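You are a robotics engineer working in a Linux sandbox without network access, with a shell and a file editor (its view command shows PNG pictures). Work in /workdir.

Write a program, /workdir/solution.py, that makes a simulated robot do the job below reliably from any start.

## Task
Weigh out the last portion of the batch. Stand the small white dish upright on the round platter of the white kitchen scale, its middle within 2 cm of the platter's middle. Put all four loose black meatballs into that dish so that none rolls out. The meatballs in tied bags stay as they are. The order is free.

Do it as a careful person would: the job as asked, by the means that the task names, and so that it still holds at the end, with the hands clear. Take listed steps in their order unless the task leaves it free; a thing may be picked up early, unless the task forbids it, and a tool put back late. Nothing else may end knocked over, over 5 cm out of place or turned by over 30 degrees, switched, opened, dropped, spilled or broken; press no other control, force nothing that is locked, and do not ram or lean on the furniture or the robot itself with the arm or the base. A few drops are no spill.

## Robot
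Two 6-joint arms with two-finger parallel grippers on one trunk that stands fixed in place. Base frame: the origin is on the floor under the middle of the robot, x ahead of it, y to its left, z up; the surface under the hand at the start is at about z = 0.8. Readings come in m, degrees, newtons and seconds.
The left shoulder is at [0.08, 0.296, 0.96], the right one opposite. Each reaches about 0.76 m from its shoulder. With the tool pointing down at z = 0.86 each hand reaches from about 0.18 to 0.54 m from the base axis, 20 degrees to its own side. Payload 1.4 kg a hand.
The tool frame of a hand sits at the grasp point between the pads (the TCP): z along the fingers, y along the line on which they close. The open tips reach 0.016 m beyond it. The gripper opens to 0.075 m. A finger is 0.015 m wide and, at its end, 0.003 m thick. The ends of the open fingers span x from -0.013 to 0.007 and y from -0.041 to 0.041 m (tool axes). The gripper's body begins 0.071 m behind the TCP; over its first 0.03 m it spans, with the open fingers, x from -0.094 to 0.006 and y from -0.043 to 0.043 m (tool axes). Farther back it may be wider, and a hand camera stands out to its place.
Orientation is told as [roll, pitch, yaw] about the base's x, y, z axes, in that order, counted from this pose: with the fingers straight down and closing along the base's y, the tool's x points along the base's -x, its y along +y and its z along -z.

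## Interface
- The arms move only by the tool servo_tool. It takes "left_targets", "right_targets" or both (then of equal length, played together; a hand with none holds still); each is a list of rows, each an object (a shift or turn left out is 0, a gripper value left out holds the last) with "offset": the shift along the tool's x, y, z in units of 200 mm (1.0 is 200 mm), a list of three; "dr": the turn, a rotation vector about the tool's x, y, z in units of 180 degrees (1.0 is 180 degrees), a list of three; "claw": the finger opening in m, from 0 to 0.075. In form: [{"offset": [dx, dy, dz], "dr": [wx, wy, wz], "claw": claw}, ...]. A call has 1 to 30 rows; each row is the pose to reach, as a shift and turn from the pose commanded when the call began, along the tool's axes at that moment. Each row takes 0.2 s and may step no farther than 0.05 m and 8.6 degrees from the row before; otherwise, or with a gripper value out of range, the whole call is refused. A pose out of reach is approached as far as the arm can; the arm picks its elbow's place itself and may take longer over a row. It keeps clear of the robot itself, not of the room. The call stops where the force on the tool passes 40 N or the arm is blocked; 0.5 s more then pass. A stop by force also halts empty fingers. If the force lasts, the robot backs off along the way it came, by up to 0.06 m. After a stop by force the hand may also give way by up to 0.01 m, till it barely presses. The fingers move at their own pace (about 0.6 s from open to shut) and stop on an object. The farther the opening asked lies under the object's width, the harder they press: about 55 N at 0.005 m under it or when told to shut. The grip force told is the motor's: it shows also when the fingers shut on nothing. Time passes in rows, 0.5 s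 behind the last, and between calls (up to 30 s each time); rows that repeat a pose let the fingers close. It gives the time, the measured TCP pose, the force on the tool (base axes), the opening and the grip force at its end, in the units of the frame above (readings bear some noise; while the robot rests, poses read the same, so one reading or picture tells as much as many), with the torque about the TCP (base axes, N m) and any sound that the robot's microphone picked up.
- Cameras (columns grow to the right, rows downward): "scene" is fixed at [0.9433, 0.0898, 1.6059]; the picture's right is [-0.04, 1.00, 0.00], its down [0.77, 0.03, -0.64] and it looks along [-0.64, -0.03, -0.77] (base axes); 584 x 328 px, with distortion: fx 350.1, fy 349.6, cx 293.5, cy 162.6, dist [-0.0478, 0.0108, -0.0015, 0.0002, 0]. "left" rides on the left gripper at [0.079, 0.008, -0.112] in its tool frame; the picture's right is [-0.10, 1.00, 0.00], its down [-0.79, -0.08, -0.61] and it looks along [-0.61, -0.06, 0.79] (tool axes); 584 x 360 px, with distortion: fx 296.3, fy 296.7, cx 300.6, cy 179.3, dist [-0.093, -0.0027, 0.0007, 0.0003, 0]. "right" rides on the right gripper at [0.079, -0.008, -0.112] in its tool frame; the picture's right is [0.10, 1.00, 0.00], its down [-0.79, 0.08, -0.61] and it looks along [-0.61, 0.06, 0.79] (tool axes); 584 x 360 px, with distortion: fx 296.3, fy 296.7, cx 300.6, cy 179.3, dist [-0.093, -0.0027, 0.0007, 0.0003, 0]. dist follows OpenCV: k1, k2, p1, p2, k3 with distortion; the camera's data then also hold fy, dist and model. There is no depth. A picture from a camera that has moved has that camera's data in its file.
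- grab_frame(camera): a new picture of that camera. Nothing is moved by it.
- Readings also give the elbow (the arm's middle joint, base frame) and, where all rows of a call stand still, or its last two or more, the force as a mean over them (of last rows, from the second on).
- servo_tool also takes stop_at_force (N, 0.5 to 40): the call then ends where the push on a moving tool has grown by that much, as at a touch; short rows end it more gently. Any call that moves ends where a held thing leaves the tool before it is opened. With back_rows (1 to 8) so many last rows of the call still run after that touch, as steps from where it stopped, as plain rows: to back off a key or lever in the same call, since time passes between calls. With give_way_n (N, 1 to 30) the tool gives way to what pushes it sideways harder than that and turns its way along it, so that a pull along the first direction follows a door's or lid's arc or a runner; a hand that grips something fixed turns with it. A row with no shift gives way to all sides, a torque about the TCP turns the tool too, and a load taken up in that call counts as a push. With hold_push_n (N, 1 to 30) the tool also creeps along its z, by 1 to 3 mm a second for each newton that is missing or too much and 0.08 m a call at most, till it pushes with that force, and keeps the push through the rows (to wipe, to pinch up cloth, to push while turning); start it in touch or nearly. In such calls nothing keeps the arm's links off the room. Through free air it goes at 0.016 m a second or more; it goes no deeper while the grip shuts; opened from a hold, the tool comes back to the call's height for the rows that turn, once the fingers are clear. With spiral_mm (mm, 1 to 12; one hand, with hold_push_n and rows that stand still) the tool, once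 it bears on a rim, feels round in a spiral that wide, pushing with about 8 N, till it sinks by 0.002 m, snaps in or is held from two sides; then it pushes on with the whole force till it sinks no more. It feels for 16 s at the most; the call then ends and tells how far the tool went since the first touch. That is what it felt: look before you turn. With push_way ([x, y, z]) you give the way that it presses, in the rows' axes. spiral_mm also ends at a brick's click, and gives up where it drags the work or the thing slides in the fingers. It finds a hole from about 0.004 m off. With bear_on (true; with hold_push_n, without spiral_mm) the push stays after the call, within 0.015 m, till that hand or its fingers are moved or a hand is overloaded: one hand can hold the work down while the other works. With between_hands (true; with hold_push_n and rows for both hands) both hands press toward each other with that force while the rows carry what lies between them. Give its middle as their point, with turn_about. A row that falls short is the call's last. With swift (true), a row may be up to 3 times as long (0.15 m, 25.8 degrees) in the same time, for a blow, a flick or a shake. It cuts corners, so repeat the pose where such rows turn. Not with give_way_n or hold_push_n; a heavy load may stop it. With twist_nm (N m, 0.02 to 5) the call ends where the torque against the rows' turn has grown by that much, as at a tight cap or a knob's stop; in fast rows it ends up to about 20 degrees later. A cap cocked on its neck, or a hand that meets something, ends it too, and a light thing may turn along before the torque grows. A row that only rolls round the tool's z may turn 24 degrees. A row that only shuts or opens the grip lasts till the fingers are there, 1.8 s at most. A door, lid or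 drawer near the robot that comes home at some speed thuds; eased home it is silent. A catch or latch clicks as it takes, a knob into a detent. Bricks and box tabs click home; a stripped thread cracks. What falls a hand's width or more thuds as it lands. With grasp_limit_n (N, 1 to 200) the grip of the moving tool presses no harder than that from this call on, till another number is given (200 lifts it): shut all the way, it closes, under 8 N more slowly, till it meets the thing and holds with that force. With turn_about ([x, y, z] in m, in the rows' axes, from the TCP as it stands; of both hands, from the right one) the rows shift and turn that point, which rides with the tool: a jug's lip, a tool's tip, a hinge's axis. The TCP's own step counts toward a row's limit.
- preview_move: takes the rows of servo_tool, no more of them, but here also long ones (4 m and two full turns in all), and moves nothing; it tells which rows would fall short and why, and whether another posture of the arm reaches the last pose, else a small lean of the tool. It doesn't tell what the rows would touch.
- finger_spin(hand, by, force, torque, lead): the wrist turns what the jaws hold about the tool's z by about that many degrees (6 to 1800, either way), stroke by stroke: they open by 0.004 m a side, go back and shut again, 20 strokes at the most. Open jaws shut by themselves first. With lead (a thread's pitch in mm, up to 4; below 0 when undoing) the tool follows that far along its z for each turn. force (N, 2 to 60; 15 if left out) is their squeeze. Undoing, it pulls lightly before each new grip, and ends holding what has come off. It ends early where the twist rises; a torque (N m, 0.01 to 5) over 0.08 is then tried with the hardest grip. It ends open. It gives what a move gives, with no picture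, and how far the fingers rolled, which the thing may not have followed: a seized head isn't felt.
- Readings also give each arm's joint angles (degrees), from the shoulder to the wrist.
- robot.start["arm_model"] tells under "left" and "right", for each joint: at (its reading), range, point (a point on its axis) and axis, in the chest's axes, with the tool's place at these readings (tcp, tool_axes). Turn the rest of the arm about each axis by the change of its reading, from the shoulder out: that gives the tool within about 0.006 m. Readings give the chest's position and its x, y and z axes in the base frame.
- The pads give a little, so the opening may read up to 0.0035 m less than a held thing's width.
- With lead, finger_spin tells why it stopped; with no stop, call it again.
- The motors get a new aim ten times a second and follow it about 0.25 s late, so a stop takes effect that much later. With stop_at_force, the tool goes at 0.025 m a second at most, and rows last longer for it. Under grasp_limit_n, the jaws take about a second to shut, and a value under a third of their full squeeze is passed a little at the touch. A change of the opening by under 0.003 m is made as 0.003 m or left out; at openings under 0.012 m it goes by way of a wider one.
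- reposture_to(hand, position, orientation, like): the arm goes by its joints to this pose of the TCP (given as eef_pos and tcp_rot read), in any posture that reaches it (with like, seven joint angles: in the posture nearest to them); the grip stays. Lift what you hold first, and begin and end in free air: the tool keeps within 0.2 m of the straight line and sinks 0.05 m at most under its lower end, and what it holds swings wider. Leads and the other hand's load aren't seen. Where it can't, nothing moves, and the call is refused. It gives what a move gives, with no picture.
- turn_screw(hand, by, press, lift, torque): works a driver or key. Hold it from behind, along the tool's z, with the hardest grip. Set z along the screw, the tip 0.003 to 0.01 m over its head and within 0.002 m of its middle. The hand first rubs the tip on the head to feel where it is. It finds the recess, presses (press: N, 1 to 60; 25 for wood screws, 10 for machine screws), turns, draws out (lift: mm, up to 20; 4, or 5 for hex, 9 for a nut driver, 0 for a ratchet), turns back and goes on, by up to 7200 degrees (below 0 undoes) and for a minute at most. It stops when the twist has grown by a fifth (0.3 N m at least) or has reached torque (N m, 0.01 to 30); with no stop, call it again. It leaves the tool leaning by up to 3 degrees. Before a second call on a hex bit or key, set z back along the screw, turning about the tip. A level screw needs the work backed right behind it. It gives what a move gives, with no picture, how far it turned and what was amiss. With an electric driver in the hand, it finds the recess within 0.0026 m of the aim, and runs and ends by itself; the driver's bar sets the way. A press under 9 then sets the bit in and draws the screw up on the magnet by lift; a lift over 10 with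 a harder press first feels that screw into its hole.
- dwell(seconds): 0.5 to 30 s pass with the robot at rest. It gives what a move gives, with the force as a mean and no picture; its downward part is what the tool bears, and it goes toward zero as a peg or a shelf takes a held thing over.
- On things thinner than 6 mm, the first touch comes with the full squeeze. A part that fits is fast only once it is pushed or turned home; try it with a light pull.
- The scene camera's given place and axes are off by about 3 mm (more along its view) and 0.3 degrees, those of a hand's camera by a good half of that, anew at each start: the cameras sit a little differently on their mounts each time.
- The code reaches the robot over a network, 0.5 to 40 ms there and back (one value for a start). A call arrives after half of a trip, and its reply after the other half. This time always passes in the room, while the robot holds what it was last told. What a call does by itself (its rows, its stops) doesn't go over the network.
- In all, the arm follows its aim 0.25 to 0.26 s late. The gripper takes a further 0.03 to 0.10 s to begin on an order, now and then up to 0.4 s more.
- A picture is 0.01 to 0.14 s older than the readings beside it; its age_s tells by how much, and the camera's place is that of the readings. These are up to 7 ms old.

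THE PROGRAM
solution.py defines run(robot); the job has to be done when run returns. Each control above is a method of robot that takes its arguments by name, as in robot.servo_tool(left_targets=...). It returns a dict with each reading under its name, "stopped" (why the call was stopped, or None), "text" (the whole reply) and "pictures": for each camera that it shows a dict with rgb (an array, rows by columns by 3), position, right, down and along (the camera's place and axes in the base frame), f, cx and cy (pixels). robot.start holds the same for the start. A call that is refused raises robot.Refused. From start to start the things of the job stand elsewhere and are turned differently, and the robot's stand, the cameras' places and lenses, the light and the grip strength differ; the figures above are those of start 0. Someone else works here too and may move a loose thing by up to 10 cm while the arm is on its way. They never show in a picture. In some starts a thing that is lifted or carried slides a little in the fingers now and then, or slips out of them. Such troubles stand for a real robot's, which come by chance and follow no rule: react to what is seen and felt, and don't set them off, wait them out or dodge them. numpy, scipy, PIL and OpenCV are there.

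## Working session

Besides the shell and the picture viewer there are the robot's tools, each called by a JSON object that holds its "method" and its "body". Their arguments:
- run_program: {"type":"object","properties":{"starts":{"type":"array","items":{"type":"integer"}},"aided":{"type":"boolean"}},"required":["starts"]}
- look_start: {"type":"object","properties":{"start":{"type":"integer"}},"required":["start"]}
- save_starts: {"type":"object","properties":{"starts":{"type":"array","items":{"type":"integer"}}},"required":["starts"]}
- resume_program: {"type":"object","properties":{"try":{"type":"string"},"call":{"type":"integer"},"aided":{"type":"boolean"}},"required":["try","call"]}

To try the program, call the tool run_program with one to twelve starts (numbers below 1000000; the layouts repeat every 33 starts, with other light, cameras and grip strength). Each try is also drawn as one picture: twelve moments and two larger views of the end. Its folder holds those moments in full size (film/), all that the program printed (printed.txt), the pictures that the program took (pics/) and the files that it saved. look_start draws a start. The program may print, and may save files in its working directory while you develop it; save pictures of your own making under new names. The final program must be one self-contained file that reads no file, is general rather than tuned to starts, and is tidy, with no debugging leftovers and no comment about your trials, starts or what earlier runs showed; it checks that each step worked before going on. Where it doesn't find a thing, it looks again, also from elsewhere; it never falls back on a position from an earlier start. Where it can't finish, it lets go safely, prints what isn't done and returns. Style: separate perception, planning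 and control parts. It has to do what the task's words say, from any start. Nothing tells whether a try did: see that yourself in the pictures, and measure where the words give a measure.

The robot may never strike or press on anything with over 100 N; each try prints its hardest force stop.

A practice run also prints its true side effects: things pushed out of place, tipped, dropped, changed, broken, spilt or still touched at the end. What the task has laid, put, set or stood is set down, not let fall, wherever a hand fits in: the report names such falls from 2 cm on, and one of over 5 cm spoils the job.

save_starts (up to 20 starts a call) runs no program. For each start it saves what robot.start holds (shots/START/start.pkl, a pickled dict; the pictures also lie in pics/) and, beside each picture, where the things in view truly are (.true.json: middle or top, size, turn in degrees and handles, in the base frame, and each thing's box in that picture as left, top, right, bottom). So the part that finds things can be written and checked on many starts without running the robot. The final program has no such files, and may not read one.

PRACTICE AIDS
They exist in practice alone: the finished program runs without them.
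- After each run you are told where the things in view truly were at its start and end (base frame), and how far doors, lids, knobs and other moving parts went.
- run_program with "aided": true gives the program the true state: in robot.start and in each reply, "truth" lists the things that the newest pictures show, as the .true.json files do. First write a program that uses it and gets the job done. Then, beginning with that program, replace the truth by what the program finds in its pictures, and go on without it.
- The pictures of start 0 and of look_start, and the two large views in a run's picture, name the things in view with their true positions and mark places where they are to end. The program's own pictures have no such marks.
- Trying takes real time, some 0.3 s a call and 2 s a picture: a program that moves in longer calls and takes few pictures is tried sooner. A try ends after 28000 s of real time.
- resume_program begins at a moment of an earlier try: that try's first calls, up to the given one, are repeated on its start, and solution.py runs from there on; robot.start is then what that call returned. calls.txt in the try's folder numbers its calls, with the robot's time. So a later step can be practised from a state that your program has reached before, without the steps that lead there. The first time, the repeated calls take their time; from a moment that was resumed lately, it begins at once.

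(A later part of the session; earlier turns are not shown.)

{"method": "run_program", "body": {"starts": [4046,4047,4048,4049,4050,4051,4052,4053,4054]}}

```text
start 4046: the program ran to its end; ended at 311 s after 239 calls; force stops 0; side effects: none; picture: runs/125_start4046/film.png
truly, at the start (base frame, m): dip dish middle [0.432, 0.148, 0.815], turned 145.0 degrees; scale platter middle [0.515, -0.08, 0.834], turned -90.0 degrees; black meatball middle [0.596, 0.17, 0.814], turned -14.0 degrees; black meatball middle [0.625, 0.115, 0.814], turned -173.0 degrees; black meatball middle [0.589, 0.229, 0.814], turned 145.0 degrees; black meatball middle [0.638, 0.226, 0.815], turned -56.0 degrees; light key middle [0.399, -0.136, 0.828], slid to -0.0 (shut 0.0, open 0.001); tare key middle [0.399, -0.114, 0.828], slid to -0.0 (shut 0.0, open 0.001); power key middle [0.399, -0.092, 0.828], slid to -0.0 (shut 0.0, open 0.001); kitchen scale middle [0.48, -0.08, 0.816], turned -90.0 degrees; zip bag of flour middle [0.593, -0.53, 0.828], turned -76.0 degrees; zip bag of flour middle [0.601, -0.536, 0.82], turned -83.0 degrees; tied meatball bag middle [0.712, -0.267, 0.839], turned -90.0 degrees; zip bag of flour middle [0.609, -0.542, 0.812], turned -93.0 degrees; zip bag of flour middle [0.617, -0.546, 0.804], turned -86.0 degrees; pack of plastic bags middle [0.719, -0.413, 0.811], turned -92.0 degrees
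truly, at the end (base frame, m): dip dish middle [0.514, -0.081, 0.853], turned -145.0 degrees; scale platter middle [0.515, -0.08, 0.834], turned -90.0 degrees; black meatball middle [0.503, -0.097, 0.859], turned -138.0 degrees; black meatball middle [0.53, -0.089, 0.858], turned 156.0 degrees; black meatball middle [0.522, -0.062, 0.859], turned -157.0 degrees; black meatball middle [0.496, -0.07, 0.859], turned -86.0 degrees; power key middle [0.399, -0.092, 0.828], slid to -0.0 (shut 0.0, open 0.001); tare key middle [0.399, -0.114, 0.828], slid to -0.0 (shut 0.0, open 0.001); kitchen scale middle [0.48, -0.08, 0.816], turned -90.0 degrees; light key middle [0.399, -0.136, 0.828], slid to -0.0 (shut 0.0, open 0.001); zip bag of flour middle [0.593, -0.53, 0.828], turned -76.0 degrees; zip bag of flour middle [0.601, -0.536, 0.82], turned -83.0 degrees; zip bag of flour middle [0.609, -0.542, 0.812], turned -93.0 degrees; steel tray middle [0.709, 0.18, 0.824], turned -93.0 degrees; zip bag of flour middle [0.617, -0.546, 0.804], turned -86.0 degrees
truly, parts that move: light key slides from 0 (shut) to 1 (open) mm: -0 at the start, -0 to -0 on the way, -0 at the end; tare key slides from 0 (shut) to 1 (open) mm: -0 at the start, -0 to -0 on the way, -0 at the end; power key slides from 0 (shut) to 1 (open) mm: -0 at the start, -0 to -0 on the way, -0 at the end
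Done: the dish stands on the platter with all the meatballs in it.

start 4047: the program ran to its end; ended at 273 s after 212 calls; force stops 0; side effects: none; picture: runs/125_start4047/film.png
truly, at the start (base frame, m): dip dish middle [0.41, 0.15, 0.815], turned 68.0 degrees; scale platter middle [0.465, -0.08, 0.834], turned -90.0 degrees; black meatball middle [0.546, 0.17, 0.814], turned -14.0 degrees; black meatball middle [0.575, 0.115, 0.814], turned -173.0 degrees; black meatball middle [0.539, 0.229, 0.814], turned 145.0 degrees; black meatball middle [0.588, 0.226, 0.815], turned -56.0 degrees; light key middle [0.349, -0.136, 0.828], slid to -0.0 (shut 0.0, open 0.001); tare key middle [0.349, -0.114, 0.828], slid to -0.0 (shut 0.0, open 0.001); power key middle [0.349, -0.092, 0.828], slid to -0.0 (shut 0.0, open 0.001); kitchen scale middle [0.43, -0.08, 0.816], turned -90.0 degrees; tied meatball bag middle [0.662, -0.267, 0.839], turned -90.0 degrees; zip bag of flour middle [0.543, -0.53, 0.828], turned -76.0 degrees; zip bag of flour middle [0.551, -0.536, 0.82], turned -83.0 degrees; zip bag of flour middle [0.559, -0.542, 0.812], turned -93.0 degrees; pack of plastic bags middle [0.669, -0.413, 0.811], turned -92.0 degrees; zip bag of flour middle [0.567, -0.546, 0.804], turned -86.0 degrees
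truly, at the end (base frame, m): dip dish middle [0.465, -0.08, 0.853], turned -6.0 degrees; scale platter middle [0.465, -0.08, 0.834], turned -90.0 degrees; black meatball middle [0.447, -0.087, 0.859], turned 48.0 degrees; black meatball middle [0.476, -0.098, 0.859], turned -178.0 degrees; black meatball middle [0.483, -0.071, 0.859], turned 149.0 degrees; black meatball middle [0.459, -0.062, 0.859], turned -86.0 degrees; power key middle [0.349, -0.092, 0.828], slid to -0.0 (shut 0.0, open 0.001); kitchen scale middle [0.43, -0.08, 0.816], turned -90.0 degrees; tare key middle [0.349, -0.114, 0.828], slid to -0.0 (shut 0.0, open 0.001); light key middle [0.349, -0.136, 0.828], slid to -0.0 (shut 0.0, open 0.001); zip bag of flour middle [0.543, -0.53, 0.828], turned -76.0 degrees; zip bag of flour middle [0.551, -0.536, 0.82], turned -83.0 degrees; steel tray middle [0.659, 0.18, 0.824], turned -93.0 degrees; zip bag of flour middle [0.559, -0.542, 0.812], turned -93.0 degrees; zip bag of flour middle [0.567, -0.546, 0.804], turned -86.0 degrees; pack of plastic bags middle [0.669, -0.413, 0.811], turned -92.0 degrees
truly, parts that move: light key slides from 0 (shut) to 1 (open) mm: -0 at the start, -0 to -0 on the way, -0 at the end; tare key slides from 0 (shut) to 1 (open) mm: -0 at the start, -0 to -0 on the way, -0 at the end; power key slides from 0 (shut) to 1 (open) mm: -0 at the start, -0 to -0 on the way, -0 at the end
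Done: the dish stands on the platter with all the meatballs in it.

start 4048: the program ran to its end; ended at 281 s after 218 calls; force stops 0; side effects: none; picture: runs/125_start4048/film.png
truly, at the start (base frame, m): dip dish middle [0.351, 0.189, 0.815], turned 18.0 degrees; scale platter middle [0.465, -0.08, 0.834], turned -90.0 degrees; black meatball middle [0.546, 0.17, 0.814], turned -14.0 degrees; black meatball middle [0.575, 0.115, 0.814], turned -173.0 degrees; black meatball middle [0.539, 0.229, 0.814], turned 145.0 degrees; black meatball middle [0.588, 0.226, 0.815], turned -56.0 degrees; light key middle [0.349, -0.136, 0.828], slid to -0.0 (shut 0.0, open 0.001); tare key middle [0.349, -0.114, 0.828], slid to -0.0 (shut 0.0, open 0.001); power key middle [0.349, -0.092, 0.828], slid to -0.0 (shut 0.0, open 0.001); kitchen scale middle [0.43, -0.08, 0.816], turned -90.0 degrees; tied meatball bag middle [0.662, -0.267, 0.839], turned -90.0 degrees; zip bag of flour middle [0.543, -0.53, 0.828], turned -76.0 degrees; zip bag of flour middle [0.551, -0.536, 0.82], turned -83.0 degrees; zip bag of flour middle [0.559, -0.542, 0.812], turned -93.0 degrees; pack of plastic bags middle [0.669, -0.413, 0.811], turned -92.0 degrees; zip bag of flour middle [0.567, -0.546, 0.804], turned -86.0 degrees
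truly, at the end (base frame, m): dip dish middle [0.464, -0.083, 0.853], turned -63.0 degrees; scale platter middle [0.465, -0.08, 0.834], turned -90.0 degrees; black meatball middle [0.477, -0.097, 0.859], turned -55.0 degrees; black meatball middle [0.478, -0.071, 0.857], turned -178.0 degrees; black meatball middle [0.451, -0.069, 0.86], turned 116.0 degrees; black meatball middle [0.448, -0.097, 0.859], turned -1.0 degrees; power key middle [0.349, -0.092, 0.828], slid to -0.0 (shut 0.0, open 0.001); kitchen scale middle [0.43, -0.08, 0.816], turned -90.0 degrees; light key middle [0.349, -0.136, 0.828], slid to -0.0 (shut 0.0, open 0.001); tare key middle [0.349, -0.114, 0.828], slid to -0.0 (shut 0.0, open 0.001); zip bag of flour middle [0.543, -0.53, 0.828], turned -76.0 degrees; zip bag of flour middle [0.551, -0.536, 0.82], turned -83.0 degrees; steel tray middle [0.659, 0.18, 0.824], turned -93.0 degrees; zip bag of flour middle [0.559, -0.542, 0.812], turned -93.0 degrees; zip bag of flour middle [0.567, -0.546, 0.804], turned -86.0 degrees; pack of plastic bags middle [0.669, -0.413, 0.811], turned -92.0 degrees
truly, parts that move: light key slides from 0 (shut) to 1 (open) mm: -0 at the start, -0 to -0 on the way, -0 at the end; tare key slides from 0 (shut) to 1 (open) mm: -0 at the start, -0 to -0 on the way, -0 at the end; power key slides from 0 (shut) to 1 (open) mm: -0 at the start, -0 to -0 on the way, -0 at the end
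Done: the dish stands on the platter with all the meatballs in it.

start 4049: the program ran to its end; ended at 297 s after 237 calls; force stops 0; side effects: none; picture: runs/125_start4049/film.png
truly, at the start (base frame, m): dip dish middle [0.334, 0.161, 0.815], turned 60.0 degrees; scale platter middle [0.465, -0.08, 0.834], turned -90.0 degrees; black meatball middle [0.546, 0.17, 0.814], turned -14.0 degrees; black meatball middle [0.575, 0.115, 0.814], turned -173.0 degrees; black meatball middle [0.539, 0.229, 0.814], turned 145.0 degrees; black meatball middle [0.588, 0.226, 0.815], turned -56.0 degrees; light key middle [0.349, -0.136, 0.828], slid to -0.0 (shut 0.0, open 0.001); tare key middle [0.349, -0.114, 0.828], slid to -0.0 (shut 0.0, open 0.001); power key middle [0.349, -0.092, 0.828], slid to -0.0 (shut 0.0, open 0.001); kitchen scale middle [0.43, -0.08, 0.816], turned -90.0 degrees; zip bag of flour middle [0.543, -0.53, 0.828], turned -76.0 degrees; tied meatball bag middle [0.662, -0.267, 0.839], turned -90.0 degrees; zip bag of flour middle [0.551, -0.536, 0.82], turned -83.0 degrees; zip bag of flour middle [0.559, -0.542, 0.812], turned -93.0 degrees; pack of plastic bags middle [0.669, -0.413, 0.811], turned -92.0 degrees; zip bag of flour middle [0.567, -0.546, 0.804], turned -86.0 degrees
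truly, at the end (base frame, m): dip dish middle [0.465, -0.081, 0.853], turned 104.0 degrees; scale platter middle [0.465, -0.08, 0.834], turned -90.0 degrees; black meatball middle [0.447, -0.084, 0.859], turned 10.0 degrees; black meatball middle [0.48, -0.074, 0.859], turned -147.0 degrees; black meatball middle [0.467, -0.099, 0.86], turned 74.0 degrees; black meatball middle [0.46, -0.059, 0.859], turned -153.0 degrees; power key middle [0.349, -0.092, 0.828], slid to -0.0 (shut 0.0, open 0.001); kitchen scale middle [0.43, -0.08, 0.816], turned -90.0 degrees; light key middle [0.349, -0.136, 0.828], slid to -0.0 (shut 0.0, open 0.001); tare key middle [0.349, -0.114, 0.828], slid to -0.0 (shut 0.0, open 0.001); zip bag of flour middle [0.543, -0.53, 0.828], turned -76.0 degrees; zip bag of flour middle [0.551, -0.536, 0.82], turned -83.0 degrees; steel tray middle [0.659, 0.18, 0.824], turned -93.0 degrees; zip bag of flour middle [0.559, -0.542, 0.812], turned -93.0 degrees; zip bag of flour middle [0.567, -0.546, 0.804], turned -86.0 degrees; pack of plastic bags middle [0.669, -0.413, 0.811], turned -92.0 degrees
truly, parts that move: light key slides from 0 (shut) to 1 (open) mm: -0 at the start, -0 to -0 on the way, -0 at the end; tare key slides from 0 (shut) to 1 (open) mm: -0 at the start, -0 to -0 on the way, -0 at the end; power key slides from 0 (shut) to 1 (open) mm: -0 at the start, -0 to -0 on the way, -0 at the end
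Done: the dish stands on the platter with all the meatballs in it.

start 4050: the program ran to its end; ended at 309 s after 240 calls; force stops 0; side effects: none; picture: runs/125_start4050/film.png
truly, at the start (base frame, m): dip dish middle [0.353, 0.19, 0.815], turned 47.0 degrees; scale platter middle [0.465, -0.08, 0.834], turned -90.0 degrees; black meatball middle [0.546, 0.17, 0.814], turned -14.0 degrees; black meatball middle [0.575, 0.115, 0.814], turned -173.0 degrees; black meatball middle [0.539, 0.229, 0.814], turned 145.0 degrees; black meatball middle [0.588, 0.226, 0.815], turned -56.0 degrees; light key middle [0.349, -0.136, 0.828], slid to -0.0 (shut 0.0, open 0.001); tare key middle [0.349, -0.114, 0.828], slid to -0.0 (shut 0.0, open 0.001); power key middle [0.349, -0.092, 0.828], slid to -0.0 (shut 0.0, open 0.001); kitchen scale middle [0.43, -0.08, 0.816], turned -90.0 degrees; tied meatball bag middle [0.662, -0.267, 0.839], turned -90.0 degrees; zip bag of flour middle [0.543, -0.53, 0.828], turned -76.0 degrees; zip bag of flour middle [0.551, -0.536, 0.82], turned -83.0 degrees; zip bag of flour middle [0.559, -0.542, 0.812], turned -93.0 degrees; pack of plastic bags middle [0.669, -0.413, 0.811], turned -92.0 degrees; zip bag of flour middle [0.567, -0.546, 0.804], turned -86.0 degrees
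truly, at the end (base frame, m): dip dish middle [0.467, -0.083, 0.853], turned -43.0 degrees; scale platter middle [0.465, -0.08, 0.834], turned -90.0 degrees; black meatball middle [0.449, -0.081, 0.859], turned -15.0 degrees; black meatball middle [0.483, -0.087, 0.857], turned -141.0 degrees; black meatball middle [0.469, -0.062, 0.859], turned 49.0 degrees; black meatball middle [0.461, -0.102, 0.859], turned -133.0 degrees; power key middle [0.349, -0.092, 0.828], slid to -0.0 (shut 0.0, open 0.001); kitchen scale middle [0.43, -0.08, 0.816], turned -90.0 degrees; light key middle [0.349, -0.136, 0.828], slid to -0.0 (shut 0.0, open 0.001); tare key middle [0.349, -0.114, 0.828], slid to -0.0 (shut 0.0, open 0.001); zip bag of flour middle [0.543, -0.53, 0.828], turned -76.0 degrees; zip bag of flour middle [0.551, -0.536, 0.82], turned -83.0 degrees; steel tray middle [0.659, 0.18, 0.824], turned -93.0 degrees; zip bag of flour middle [0.559, -0.542, 0.812], turned -93.0 degrees; zip bag of flour middle [0.567, -0.546, 0.804], turned -86.0 degrees; pack of plastic bags middle [0.669, -0.413, 0.811], turned -92.0 degrees
truly, parts that move: light key slides from 0 (shut) to 1 (open) mm: -0 at the start, -0 to -0 on the way, -0 at the end; tare key slides from 0 (shut) to 1 (open) mm: -0 at the start, -0 to -0 on the way, -0 at the end; power key slides from 0 (shut) to 1 (open) mm: -0 at the start, -0 to -0 on the way, -0 at the end
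Done: the dish stands on the platter with all the meatballs in it.

start 4051: the program ran to its end; ended at 308 s after 230 calls; force stops 0; side effects: none; picture: runs/125_start4051/film.png
truly, at the start (base frame, m): dip dish middle [0.471, 0.198, 0.815], turned -85.0 degrees; scale platter middle [0.565, -0.08, 0.834], turned -90.0 degrees; black meatball middle [0.646, 0.17, 0.814], turned -14.0 degrees; black meatball middle [0.675, 0.115, 0.814], turned -173.0 degrees; black meatball middle [0.639, 0.229, 0.814], turned 145.0 degrees; black meatball middle [0.688, 0.226, 0.815], turned -56.0 degrees; light key middle [0.449, -0.136, 0.828], slid to -0.0 (shut 0.0, open 0.001); tare key middle [0.449, -0.114, 0.828], slid to -0.0 (shut 0.0, open 0.001); power key middle [0.449, -0.092, 0.828], slid to -0.0 (shut 0.0, open 0.001); kitchen scale middle [0.53, -0.08, 0.816], turned -90.0 degrees; zip bag of flour middle [0.643, -0.53, 0.828], turned -76.0 degrees; freezer lid middle [0.368, 0.79, 0.908], turned to -0.0 degrees (shut 0.0, open 85.0); zip bag of flour middle [0.651, -0.536, 0.82], turned -83.0 degrees; zip bag of flour middle [0.659, -0.542, 0.812], turned -93.0 degrees; zip bag of flour middle [0.667, -0.546, 0.804], turned -86.0 degrees; tied meatball bag middle [0.762, -0.267, 0.839], turned -90.0 degrees
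truly, at the end (base frame, m): dip dish middle [0.564, -0.081, 0.853], turned 159.0 degrees; scale platter middle [0.565, -0.08, 0.834], turned -90.0 degrees; black meatball middle [0.569, -0.1, 0.859], turned -62.0 degrees; black meatball middle [0.563, -0.065, 0.857], turned -109.0 degrees; black meatball middle [0.586, -0.078, 0.859], turned 150.0 degrees; black meatball middle [0.546, -0.086, 0.859], turned -54.0 degrees; power key middle [0.449, -0.092, 0.828], slid to -0.0 (shut 0.0, open 0.001); tare key middle [0.449, -0.114, 0.828], slid to -0.0 (shut 0.0, open 0.001); kitchen scale middle [0.53, -0.08, 0.816], turned -90.0 degrees; light key middle [0.449, -0.136, 0.828], slid to -0.0 (shut 0.0, open 0.001); zip bag of flour middle [0.643, -0.53, 0.828], turned -76.0 degrees; zip bag of flour middle [0.651, -0.536, 0.82], turned -83.0 degrees; steel tray middle [0.759, 0.18, 0.824], turned -93.0 degrees
truly, parts that move: light key slides from 0 (shut) to 1 (open) mm: -0 at the start, -0 to -0 on the way, -0 at the end; tare key slides from 0 (shut) to 1 (open) mm: -0 at the start, -0 to -0 on the way, -0 at the end; power key slides from 0 (shut) to 1 (open) mm: -0 at the start, -0 to -0 on the way, -0 at the end; freezer lid turns from 0 (shut) to 85 (open) degrees: -0 at the start, -0 to -0 on the way, -0 at the end; freezer dial turns from 0 (shut) to 90 (open) degrees: 45 at the start, 45 to 45 on the way, 45 at the end
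Done: the dish stands on the platter with all the meatballs in it.

start 4052: the program ran to its end; ended at 284 s after 225 calls; force stops 0; side effects: none; picture: runs/125_start4052/film.png
truly, at the start (base frame, m): dip dish middle [0.275, 0.204, 0.815], turned 10.0 degrees; scale platter middle [0.465, -0.03, 0.834], turned -90.0 degrees; black meatball middle [0.546, 0.22, 0.814], turned -14.0 degrees; black meatball middle [0.575, 0.165, 0.814], turned -173.0 degrees; black meatball middle [0.539, 0.279, 0.814], turned 145.0 degrees; black meatball middle [0.588, 0.276, 0.815], turned -56.0 degrees; light key middle [0.349, -0.086, 0.828], slid to -0.0 (shut 0.0, open 0.001); zip bag of flour middle [0.543, -0.48, 0.828], turned -76.0 degrees; zip bag of flour middle [0.551, -0.486, 0.82], turned -83.0 degrees; tare key middle [0.349, -0.064, 0.828], slid to -0.0 (shut 0.0, open 0.001); zip bag of flour middle [0.559, -0.492, 0.812], turned -93.0 degrees; zip bag of flour middle [0.567, -0.496, 0.804], turned -86.0 degrees; power key middle [0.349, -0.042, 0.828], slid to -0.0 (shut 0.0, open 0.001); kitchen scale middle [0.43, -0.03, 0.816], turned -90.0 degrees; tied meatball bag middle [0.662, -0.217, 0.839], turned -90.0 degrees; pack of plastic bags middle [0.669, -0.363, 0.811], turned -92.0 degrees
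truly, at the end (base frame, m): dip dish middle [0.466, -0.032, 0.853], turned -30.0 degrees; scale platter middle [0.465, -0.03, 0.834], turned -90.0 degrees; black meatball middle [0.46, -0.047, 0.859], turned -109.0 degrees; black meatball middle [0.485, -0.041, 0.859], turned -118.0 degrees; black meatball middle [0.477, -0.016, 0.859], turned 169.0 degrees; black meatball middle [0.449, -0.022, 0.859], turned -52.0 degrees; power key middle [0.349, -0.042, 0.828], slid to -0.0 (shut 0.0, open 0.001); kitchen scale middle [0.43, -0.03, 0.816], turned -90.0 degrees; tare key middle [0.349, -0.064, 0.828], slid to -0.0 (shut 0.0, open 0.001); light key middle [0.349, -0.086, 0.828], slid to -0.0 (shut 0.0, open 0.001); zip bag of flour middle [0.543, -0.48, 0.828], turned -76.0 degrees; zip bag of flour middle [0.551, -0.486, 0.82], turned -83.0 degrees; zip bag of flour middle [0.559, -0.492, 0.812], turned -93.0 degrees; steel tray middle [0.659, 0.23, 0.824], turned -93.0 degrees; zip bag of flour middle [0.567, -0.496, 0.804], turned -86.0 degrees; pack of plastic bags middle [0.669, -0.363, 0.811], turned -92.0 degrees
truly, parts that move: light key slides from 0 (shut) to 1 (open) mm: -0 at the start, -0 to -0 on the way, -0 at the end; tare key slides from 0 (shut) to 1 (open) mm: -0 at the start, -0 to -0 on the way, -0 at the end; power key slides from 0 (shut) to 1 (open) mm: -0 at the start, -0 to -0 on the way, -0 at the end
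Done: the dish stands on the platter with all the meatballs in it.

start 4053: the program ran to its end; ended at 288 s after 224 calls; force stops 0; side effects: none; picture: runs/125_start4053/film.png
truly, at the start (base frame, m): dip dish middle [0.334, 0.098, 0.815], turned -27.0 degrees; scale platter middle [0.465, -0.08, 0.834], turned -90.0 degrees; black meatball middle [0.546, 0.17, 0.814], turned -14.0 degrees; black meatball middle [0.575, 0.115, 0.814], turned -173.0 degrees; black meatball middle [0.539, 0.229, 0.814], turned 145.0 degrees; black meatball middle [0.588, 0.226, 0.815], turned -56.0 degrees; power key middle [0.349, -0.092, 0.828], slid to -0.0 (shut 0.0, open 0.001); tare key middle [0.349, -0.114, 0.828], slid to -0.0 (shut 0.0, open 0.001); light key middle [0.349, -0.136, 0.828], slid to -0.0 (shut 0.0, open 0.001); kitchen scale middle [0.43, -0.08, 0.816], turned -90.0 degrees; steel tray middle [0.659, 0.18, 0.825], turned -93.0 degrees
truly, at the end (base frame, m): dip dish middle [0.464, -0.081, 0.853], turned 31.0 degrees; scale platter middle [0.465, -0.08, 0.834], turned -90.0 degrees; black meatball middle [0.484, -0.078, 0.86], turned 28.0 degrees; black meatball middle [0.468, -0.1, 0.859], turned -96.0 degrees; black meatball middle [0.462, -0.063, 0.859], turned 72.0 degrees; black meatball middle [0.448, -0.085, 0.859], turned -55.0 degrees; power key middle [0.349, -0.092, 0.828], slid to -0.0 (shut 0.0, open 0.001); kitchen scale middle [0.43, -0.08, 0.816], turned -90.0 degrees; light key middle [0.349, -0.136, 0.828], slid to -0.0 (shut 0.0, open 0.001); tare key middle [0.349, -0.114, 0.828], slid to -0.0 (shut 0.0, open 0.001); zip bag of flour middle [0.543, -0.53, 0.828], turned -76.0 degrees; zip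 bag of flour middle [0.551, -0.536, 0.82], turned -83.0 degrees; zip bag of flour middle [0.559, -0.542, 0.812], turned -93.0 degrees; steel tray middle [0.659, 0.18, 0.824], turned -93.0 degrees; zip bag of flour middle [0.567, -0.546, 0.804], turned -86.0 degrees; pack of plastic bags middle [0.669, -0.413, 0.811], turned -92.0 degrees
truly, parts that move: power key slides from 0 (shut) to 1 (open) mm: -0 at the start, -0 to -0 on the way, -0 at the end; tare key slides from 0 (shut) to 1 (open) mm: -0 at the start, -0 to -0 on the way, -0 at the end; light key slides from 0 (shut) to 1 (open) mm: -0 at the start, -0 to -0 on the way, -0 at the end
Done: the dish stands on the platter with all the meatballs in it.

start 4054: the program ran to its end; ended at 314 s after 249 calls; force stops 0; side effects: none; picture: runs/125_start4054/film.png
truly, at the start (base frame, m): dip dish middle [0.274, 0.129, 0.815], turned -72.0 degrees; scale platter middle [0.465, -0.03, 0.834], turned -90.0 degrees; black meatball middle [0.546, 0.22, 0.814], turned -14.0 degrees; black meatball middle [0.575, 0.165, 0.814], turned -173.0 degrees; black meatball middle [0.539, 0.279, 0.814], turned 145.0 degrees; black meatball middle [0.588, 0.276, 0.815], turned -56.0 degrees; light key middle [0.349, -0.086, 0.828], slid to -0.0 (shut 0.0, open 0.001); zip bag of flour middle [0.543, -0.48, 0.828], turned -76.0 degrees; zip bag of flour middle [0.551, -0.486, 0.82], turned -83.0 degrees; tare key middle [0.349, -0.064, 0.828], slid to -0.0 (shut 0.0, open 0.001); zip bag of flour middle [0.559, -0.492, 0.812], turned -93.0 degrees; power key middle [0.349, -0.042, 0.828], slid to -0.0 (shut 0.0, open 0.001); zip bag of flour middle [0.567, -0.496, 0.804], turned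 -86.0 degrees; kitchen scale middle [0.43, -0.03, 0.816], turned -90.0 degrees; tied meatball bag middle [0.662, -0.217, 0.839], turned -90.0 degrees; pack of plastic bags middle [0.669, -0.363, 0.811], turned -92.0 degrees
truly, at the end (base frame, m): dip dish middle [0.466, -0.029, 0.853], turned -28.0 degrees; scale platter middle [0.465, -0.03, 0.834], turned -90.0 degrees; black meatball middle [0.46, -0.044, 0.859], turned -109.0 degrees; black meatball middle [0.485, -0.038, 0.859], turned -116.0 degrees; black meatball middle [0.478, -0.014, 0.859], turned 173.0 degrees; black meatball middle [0.451, -0.02, 0.859], turned -61.0 degrees; power key middle [0.349, -0.042, 0.828], slid to -0.0 (shut 0.0, open 0.001); kitchen scale middle [0.43, -0.03, 0.816], turned -90.0 degrees; tare key middle [0.349, -0.064, 0.828], slid to -0.0 (shut 0.0, open 0.001); light key middle [0.349, -0.086, 0.828], slid to -0.0 (shut 0.0, open 0.001); zip bag of flour middle [0.543, -0.48, 0.828], turned -76.0 degrees; zip bag of flour middle [0.551, -0.486, 0.82], turned -83.0 degrees; zip bag of flour middle [0.559, -0.492, 0.812], turned -93.0 degrees; zip bag of flour middle [0.567, -0.496, 0.804], turned -86.0 degrees; steel tray middle [0.659, 0.23, 0.824], turned -93.0 degrees; pack of plastic bags middle [0.669, -0.363, 0.811], turned -92.0 degrees
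truly, parts that move: light key slides from 0 (shut) to 1 (open) mm: -0 at the start, -0 to -0 on the way, -0 at the end; tare key slides from 0 (shut) to 1 (open) mm: -0 at the start, -0 to -0 on the way, -0 at the end; power key slides from 0 (shut) to 1 (open) mm: -0 at the start, -0 to -0 on the way, -0 at the end
Done: the dish stands on the platter with all the meatballs in it.
```

```bash
cd /workdir && for d in runs/125_start*; do echo "== $d: $(wc -l < $d/calls.txt) calls"; cat $d/printed.txt; done; echo; sed -n 1,12p runs/125_start4054/calls.txt | cut -c1-220; ls runs/125_start4054 runs/125_start4054/film; ls dev/*.py dev/*.sh 2>/dev/null | head -80
```

```text
== runs/125_start4046: 239 calls
Done: the dish stands on the platter with all the meatballs in it.
== runs/125_start4047: 212 calls
Done: the dish stands on the platter with all the meatballs in it.
== runs/125_start4048: 218 calls
Done: the dish stands on the platter with all the meatballs in it.
== runs/125_start4049: 237 calls
Done: the dish stands on the platter with all the meatballs in it.
== runs/125_start4050: 240 calls
Done: the dish stands on the platter with all the meatballs in it.
== runs/125_start4051: 230 calls
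Done: the dish stands on the platter with all the meatballs in it.
== runs/125_start4052: 225 calls
Done: the dish stands on the platter with all the meatballs in it.
== runs/125_start4053: 224 calls
Done: the dish stands on the platter with all the meatballs in it.
== runs/125_start4054: 249 calls
Done: the dish stands on the platter with all the meatballs in it.

1 2.8 s servo_tool
2 5.0 s servo_tool
3 5.0 s grab_frame
4 6.5 s grab_frame
5 8.4 s servo_tool
6 10.4 s servo_tool
7 10.4 s grab_frame
8 11.9 s servo_tool
9 13.6 s servo_tool
10 13.7 s grab_frame
11 15.0 s servo_tool
12 16.2 s servo_tool
runs/125_start4054:
calls.txt
film
film.png
pics
printed.txt
solution.py

runs/125_start4054/film:
00_0s.png
01_21s.png
02_37s.png
03_59s.png
04_81s.png
05_103s.png
06_123s.png
07_154s.png
08_191s.png
09_229s.png
10_269s.png
11_314s.png
dev/an10.py
dev/an4.py
dev/an5.py
dev/an6.py
dev/an7.py
dev/an8.py
dev/an9.py
dev/ba.py
dev/build.sh
dev/cam.py
dev/common.py
dev/debug_tail.py
dev/e1.py
dev/e2.py
dev/e3.py
dev/e4.py
dev/e5.py
dev/e6.py
dev/e7.py
dev/ed.py
dev/errfit.py
dev/g1.py
dev/g2.py
dev/g3.py
dev/kin.py
dev/mini.py
dev/mkres.py
dev/mot.py
dev/plot.py
dev/prep.py
dev/show.py
dev/solution_final_108.py
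dev/solution_final_121.py
dev/solution_final_123.py
dev/t_balls.py
dev/t_bg.py
dev/t_bg2.py
dev/t_box.py
dev/t_box2.py
dev/t_c10.py
dev/t_c11.py
dev/t_c12.py
dev/t_c4.py
dev/t_c5.py
dev/t_c6.py
dev/t_c7.py
dev/t_c8.py
dev/t_c9.py
dev/t_cache.py
dev/t_count.py
dev/t_count2.py
dev/t_count3.py
dev/t_dish.py
dev/t_disp.py
dev/t_drift.py
dev/t_edge.py
dev/t_end.py
dev/t_end2.py
dev/t_end3.py
dev/t_end4.py
dev/t_end5.py
dev/t_final.py
dev/t_flop.py
dev/t_g2.py
dev/t_grip.py
dev/t_grip2.py
dev/t_grip3.py
dev/t_grip4.py
dev/t_grip5.py
dev/t_grip6.py
dev/t_grip7.py
dev/t_held.py
dev/t_high.py
dev/t_hist.py
dev/t_inn.py
dev/t_insp.py
dev/t_insp2.py
dev/t_insp3.py
dev/t_insp4.py
dev/t_insp5.py
```

View /workdir/runs/125_start4054/film.png

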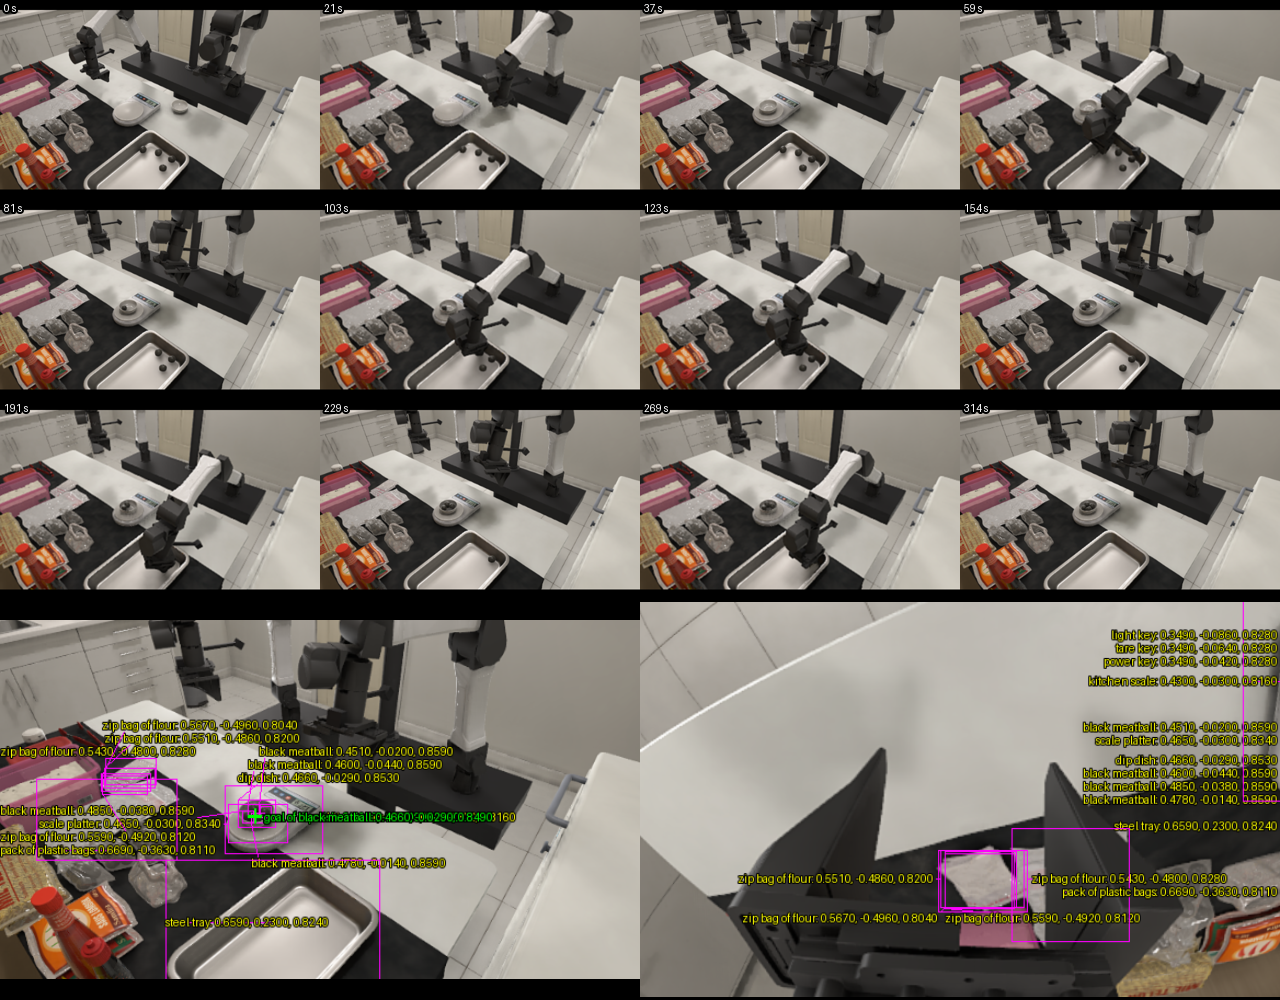

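```bash
cd /workdir && grep -n "print(" solution.py; echo; for d in runs/12[345]_start*; do n=$(wc -l < $d/printed.txt); [ "$n" -gt 1 ] && { echo "== $d"; cat $d/printed.txt; }; done; echo; for d in runs/12[345]_start*; do echo -n "$(basename $d | cut -d_ -f2):$(wc -l < $d/calls.txt) "; done; echo; sed -n 70,125p runs/125_start4054/calls.txt | tr '\n' ';'; echo; ls runs/125_start4054/pics | grep png | tr '\n' ' '
```

```text
1501:            print(f'Setback: {setback}.')
1531:            print('A meatball is propped up on another.')
1550:            print(f"Not done: {'; '.join(undone)}.")
1552:            print('Done: the dish stands on the platter with all the meatballs in it.')

== runs/123_start4023
Setback: stopped in row 5 (left hand): the held thing left the tool; the commanded pose is now the measured one.
Setback: the dish is not where it was.
Done: the dish stands on the platter with all the meatballs in it.
== runs/123_start4025
Setback: the dish is not where it was.
Done: the dish stands on the platter with all the meatballs in it.

start4022:221 start4023:261 start4024:237 start4025:252 start4026:228 start4027:251 start4028:227 start4029:239 start4030:237 start4031:226 start4032:233 start4033:226 start4034:254 start4035:228 start4036:237 start4037:220 start4038:239 start4039:215 start4040:240 start4041:256 start4042:246 start4043:250 start4044:228 start4045:230 start4046:239 start4047:212 start4048:218 start4049:237 start4050:240 start4051:230 start4052:225 start4053:224 start4054:249 
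70 92.5 s servo_tool;71 93.2 s servo_tool;72 94.5 s servo_tool;73 95.5 s dwell;74 96.5 s dwell;75 97.5 s servo_tool;76 98.2 s servo_tool;77 99.5 s servo_tool;78 100.5 s dwell;79 101.4 s servo_tool;80 102.2 s servo_tool;81 103.4 s servo_tool;82 104.5 s dwell;83 105.5 s dwell;84 106.5 s dwell;85 107.6 s dwell;86 108.5 s servo_tool;87 109.8 s servo_tool;88 111.0 s servo_tool;89 112.1 s dwell;90 113.1 s dwell;91 114.1 s dwell;92 115.2 s dwell;93 116.2 s dwell;94 117.2 s dwell;95 118.3 s dwell;96 119.2 s servo_tool;97 120.5 s servo_tool;98 121.7 s servo_tool;99 122.8 s dwell;100 123.8 s dwell;101 124.8 s dwell;102 125.9 s dwell;103 126.9 s dwell;104 128.0 s dwell;105 129.0 s dwell;106 130.9 s servo_tool;107 132.0 s dwell;108 141.3 s servo_tool;109 141.3 s grab_frame;110 143.3 s servo_tool;111 143.3 s grab_frame;112 144.8 s servo_tool;113 146.0 s servo_tool;114 146.9 s servo_tool;115 149.1 s servo_tool;116 152.9 s servo_tool;117 154.0 s servo_tool;118 154.1 s grab_frame;119 154.1 s grab_frame;120 155.6 s servo_tool;121 158.5 s servo_tool;122 158.6 s grab_frame;123 159.9 s servo_tool;124 161.8 s servo_tool;125 161.9 s grab_frame;
000_left.png 000_right.png 000_scene.png 003_scene.png 004_left.png 008_left.png 011_left.png 019_left.png 021_left.png 032_scene.png 033_left.png 037_left.png 040_left.png 060_left.png 062_left.png 072_scene.png 073_left.png 076_left.png 080_left.png 130_left.png 132_left.png 140_scene.png 141_left.png 144_left.png 147_left.png 198_left.png 200_left.png 210_scene.png 211_left.png 214_left.png 217_left.png 261_left.png 263_left.png 272_scene.png 273_left.png 275_left.png 277_left.png 279_left.png 281_scene.png 282_left.png 
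```

```bash
cd /workdir && grep -nE "^(def|class) |^    def " solution.py | sed -n 1,200p
```

```text
57:def unit(v):
61:def turn(rotvec):
68:def turn_about(axis, degrees):
72:def rotvec_of(matrix):
77:def tool_axes(heading, pitch, lean=0.0):
82:def axes_of(pose):
87:def to_base(pose, points):
91:def to_local(pose, points):
95:def standing(x, y, z=TABLE, yaw=0.0):
99:def box_distance(xy, box):
105:def level_distance(points, place):
109:def from_scale(scale, points):
114:def section_distance(a, b, section):
124:def finger_points(opening, levels):
136:def hand_points(opening):
147:def arm_parts(kinematics, joints, opening):
155:class Kinematics:
161:    def __init__(self, start, hand):
173:    def chain(self, q):
184:    def forward(self, q):
187:    def inverse(self, position, axes, seed=None):
203:    def at_ease(self, q):
208:    def corrected(self, offsets, shift, twist):
216:    def spans(self, points):
220:    def heading(self, position):
233:def join(*outlines):
237:def ring(count):
242:def circle_outline(radius, z, sign, count):
246:def line_outline(start, end, sign, count):
251:def box_outline(box, z, sign, spacing):
262:def key_strip_outline(z=0.0286):
270:def fingertip_outline():
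291:class View:
294:    def __init__(self, picture, joints=None):
305:    def placed(self, position, axes):
310:    def project(self, points):
320:    def scale(self, points):
324:    def facing(self, points):
330:    def sees(self, points):
334:    def cover(self, points, margin):
342:    def gradient(self, blur):
346:    def flat_slopes(self, grid, faint):
353:def sample(image, pixels, interpolation=cv2.INTER_LINEAR):
363:def ground_grid(z, area=WORK_AREA):
368:def best_place(grid, scores, foot, yaw=0.0):
373:def search_outline(view, name, yaws):
398:def search_dish(view, foot, allowed):
411:def edge_strength(slope, signs):
415:def nearest_edges(gradient, pixels, normals, signs, reach):
425:def align_edges(view, pixels, normals, signs, motions):
443:def spread_of(shift, turned):
447:class Estimate:
463:    def __init__(self, kinematics):
469:    def __getitem__(self, name):
472:    def place(self, name, pose, spread=None):
480:    def loosen(self, name, spread):
484:    def moved(self, step):
489:    def arm(self):
493:    def camera(self, view):
502:    def in_sight(self, camera, points):
514:    def edges(self, view, names):
527:    def linearised(self, view, names, root):
536:    def fitted(self, view, names):
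571:def tray_spots(estimate):
577:def stray_spots(estimate):
587:def ball_outlines(camera, centres, radius, count=20):
591:def spoke_slopes(gradient, centres, spokes):
597:def ball_scores(estimate, camera, spots):
611:def heap_scores(estimate, camera, spots):
623:def peaks(spots, scores, least):
634:def dark_spots(estimate, camera, spots):
641:def find_balls(estimate, camera, spots, least):
647:def find_new_balls(estimate, camera, earlier, spots, least):
652:    def change(points):
663:def without_doubles(balls):
671:def find_balls_in_dish(estimate, camera, most):
691:    def with_best_added(chosen):
703:def find_propped_balls(sights, whole, partial):
717:def likely_rest(dish, scale):
731:def cover_hand(view, tcp, axes, opening):
744:class Eyes:
753:    def __init__(self, robot, arm, other_arm):
759:    def take(self, camera, hidden):
780:    def fit(self, view, names):
791:    def track(self, view):
804:    def search(self, view, name):
820:    def look(self, camera, search=False, hidden=NO_POINTS):
836:    def balls_in_tray(self, sight):
839:    def strays(self, scene, hand, earlier):
845:    def balls_in_dish(self, scene, hand, most):
849:    def propped_balls(self, sights):
860:class Setback(Exception):
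864:class Slip(Setback):
868:class Obstacles:
871:    def __init__(self, estimate, loose=(), served=(), without=()):
875:    def distance(self, points):
894:    def from_section(across, z, section):
898:    def room(self, tcps, axes, points):
903:def combinations(*ranges):
907:def angle_between(axes, other):
911:def ball_points():
915:def dish_points():
920:def from_right_to_left(balls):
924:def serving_spots(served):
934:class Planner:
937:    def __init__(self, kinematics, joints, obstacles):
941:    def choose(self, thing, offsets, axes, retreats, costs, opening, wanted=0.007, least=-0.002):
965:    def best_of(choices, purpose):
971:    def orientations(self, place, headings, pitches, leans):
977:    def lookout(self, place, distance, headings=(-30, 0, 30), leans=(0,)):
984:    def take_ball(self, ball):
991:    def serve_ball(self, dish, served, held, width):
1004:    def nudge_ball(self, dish, propped, low):
1017:    def take_dish(self, dish, goal):
1034:    def set_dish(self, goal, dish):
1045:    def bearing(self, place):
1049:    def joints_at(self, tcp, axes):
1055:    def line(self, tcp, most_swing=8):
1065:    def rise(self, shift):
1072:    def transit(self, goal, points):
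1086:class Arm:
1101:    def __init__(self, robot, hand):
1107:    def start_afresh(self):
1110:    def read(self, reply):
1114:    def send(self, rows, **options):
1122:    def move(self, commands):
1131:    def rows_along(self, commands, step):
1140:    def follow(self, path, step, blocked=False):
1163:    def set_fingers(self, opening):
1166:    def shut(self, force):
1171:    def presses(self, force):
1179:    def grips(self):
1183:    def close_a_step(self):
1186:    def pinch(self, widest, narrowest):
1214:class Job:
1220:    def __init__(self, robot):
1230:    def estimate(self):
1233:    def planner(self, without=()):
1239:    def tool(self):
1242:    def holds(self, name):
1247:    def travel(self, goal):
1251:    def hover(self, thing, grip):
1254:    def slide(self, thing, grip, share):
1260:    def land(self, thing, grip):
1271:    def rise(self, height, way=UP, blocked=False):
1274:    def open_to(self, opening):
1278:    def park_other_arm(self):
1285:    def lookouts(self):
1293:    def survey(self):
1319:    def confirm(self, name):
1330:    def inspect_dish(self):
1341:    def platter(self):
1344:    def dish_is_placed(self, slack):
1350:    def reach_for(self, name, plan):
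1366:    def note_load(self, name, points, home):
1372:    def load_origin(self):
1376:    def let_go(self, opening):
1382:    def take_dish(self):
1395:    def measure_dish_in_hand(self):
1408:    def stand_dish(self, goal):
1423:    def take_ball(self):
1436:    def approach_dish(self, grip):
1442:    def serve_ball(self):
1455:    def nudge_ball(self, propped, low):
1468:    def put_back(self):
1480:    def lower_load(self):
1489:    def withdraw(self):
1495:    def attempt(self, step):
1506:    def recover(self):
1517:    def move_dish(self):
1521:    def move_ball(self):
1525:    def settle_balls(self):
1534:    def next_step(self):
1541:    def report(self):
1554:    def run(self):
1568:def run(robot):
```

```bash
cd /workdir && sed -n 1160,1212p solution.py; sed -n 1423,1455p solution.py; sed -n 1495,1569p solution.py
```

```text
        if np.linalg.norm(np.subtract(*self.kinematics.forward(np.array([path[-1], self.joints]))[0])) > 0.025:
            raise Setback('the hand did not arrive')

    def set_fingers(self, opening):
        self.send([{'claw': float(opening)}], grasp_limit_n=self.NO_LIMIT)

    def shut(self, force):
        """Close the fingers on a hard thing with no more than this force, and let them settle."""
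        self.send([{'claw': 0.0}], grasp_limit_n=force)
        self.read(self.robot.dwell(seconds=0.7))

    def presses(self, force):
        """Whether the grip force is above this, by the mean of as many readings as their noise calls for."""
        readings = [self.squeeze]
        while len(readings) < 8 and abs(np.mean(readings) - force) < self.SQUEEZE_DOUBT / np.sqrt(len(readings)):
            self.read(self.robot.dwell(seconds=0.5))
            readings.append(self.squeeze)
        return np.mean(readings) > force

    def grips(self):
        """Whether the fingers press on a thing rather than on nothing or on each other."""
        return self.opening > self.THINNEST and self.presses(self.TOUCH)

    def close_a_step(self):
        self.set_fingers(self.opening - 0.7 * self.LEAST_STEP)

    def pinch(self, widest, narrowest):
        """Take a soft thing of about such a width lightly, and tell whether it was there.

        The fingers overshoot if they close any farther once they touch. So every try is their one least
        step from clear of the thing, and a try that comes out too loose is begun anew, a little narrower.
        """
        clear, enough = widest, self.PINCH
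        for _ in range(16):
            self.set_fingers(clear + self.LEAST_STEP)
            self.close_a_step()
            if self.squeeze > self.TOUCH:
                clear, enough = self.opening + 0.001, max(0.8 * enough, 2 * self.TOUCH)
                continue
            self.close_a_step()
            if self.presses(enough):
                return True
            clear = min(clear, self.opening + self.LEAST_STEP - 0.001)
            if clear < narrowest:
                break
        return False


# =========================================================================== job

# A thing in the fingers: its points, its origin and its upright in the tool frame, and where it was taken.
Load = namedtuple('Load', 'name points origin upright home')

    def take_ball(self):
        self.estimate.place('ball', standing(*self.loose.pop(self.setbacks // 2 % len(self.loose))))
        self.reach_for('ball', lambda: self.planner().take_ball(self.estimate['ball'][:3]))
        self.estimate.known.discard('ball')
        if not self.arm.pinch(0.031, 0.021):
            raise Setback('no meatball is between the fingers')
        self.note_load('ball', ball_points(), self.estimate['ball'][:3])
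        self.load = self.load._replace(origin=self.load.origin * [1, 0, 1])
        self.rise(0.055)
        if not self.arm.grips():
            self.let_go(self.arm.opening + 0.012)
            raise Setback('the meatball has not come up with the fingers')

    def approach_dish(self, grip):
        self.hover(self.estimate['dish'][:3], grip._replace(retreat=1.3 * grip.retreat))
        self.confirm('dish')
        self.slide(self.estimate['dish'][:3], grip, 0.5)
        self.confirm('dish')

    def serve_ball(self):
        width = self.arm.opening + 0.001
        grip = self.planner().serve_ball(self.estimate['dish'], self.served[:3], self.load.origin, width)
        self.approach_dish(grip)
        self.land(self.estimate['dish'][:3], grip)
        centre = to_local(self.estimate['dish'], self.load_origin())
        if np.linalg.norm(centre[:2]) > DISH_RADIUS - BALL_RADIUS or centre[2] > DISH_HEIGHT + 1.5 * BALL_RADIUS:
            raise Setback('the meatball does not get into the dish')
        self.delivered += int(self.arm.grips())
        self.settled = False
        self.let_go(grip.opening)
        self.slide(self.estimate['dish'][:3], grip, 1)

    def nudge_ball(self, propped, low):
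    def attempt(self, step):
        """Do a step, and tell whether it worked. A computation that breaks down counts as a setback too."""
        try:
            step()
            return True
        except (Setback, ValueError) as setback:
            print(f'Setback: {setback}.')
            if isinstance(setback, Slip):
                self.load = None
            return False

    def recover(self):
        self.setbacks += 1
        self.attempt(self.withdraw)
        if self.load:
            for step in (self.put_back, self.lower_load, lambda: self.let_go(self.arm.opening + 0.012)):
                if self.load:
                    self.attempt(step)
            self.attempt(self.withdraw)

    # ---- the whole

    def move_dish(self):
        self.take_dish()
        self.stand_dish(self.platter)

    def move_ball(self):
        self.take_ball()
        self.serve_ball()

    def settle_balls(self):
        """Check that the balls lie low in the dish, and nudge down one that could roll out."""
        self.inspections += 1
        propped, low = self.inspect_dish()
        self.settled = not propped
        if propped and self.inspections < self.INSPECTION_LIMIT:
            print('A meatball is propped up on another.')
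            self.nudge_ball(propped[0], low)

    def next_step(self):
        if not self.dish_is_placed(0.016 if len(self.served) else 0.011):
            return self.move_dish
        if self.loose:
            return self.move_ball
        return None if self.settled or self.inspections == self.INSPECTION_LIMIT else self.settle_balls

    def report(self):
        undone = []
        if not (self.estimate.known >= {'scale', 'dish'} and self.dish_is_placed(0.02)):
            undone.append("the dish is not seen in the middle of the scale's platter")
        if self.loose or len(self.served) < BALL_COUNT:
            undone.append(f'only {len(self.served)} of the {BALL_COUNT} meatballs are seen in the dish')
        if len(self.served) and not self.settled:
            undone.append('the meatballs are not all seen to lie low in the dish')
        if undone:
            print(f"Not done: {'; '.join(undone)}.")
        else:
            print('Done: the dish stands on the platter with all the meatballs in it.')

    def run(self):
        self.attempt(self.park_other_arm)
        for steps_left in range(self.STEP_LIMIT, -1, -1):
            if self.attempt(self.survey):
                step = self.next_step()
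                if step is None or not steps_left:
                    break
                if self.attempt(step):
                    self.setbacks = 0
                    continue
            self.recover()
        self.report()


def run(robot):
    Job(robot).run()
```

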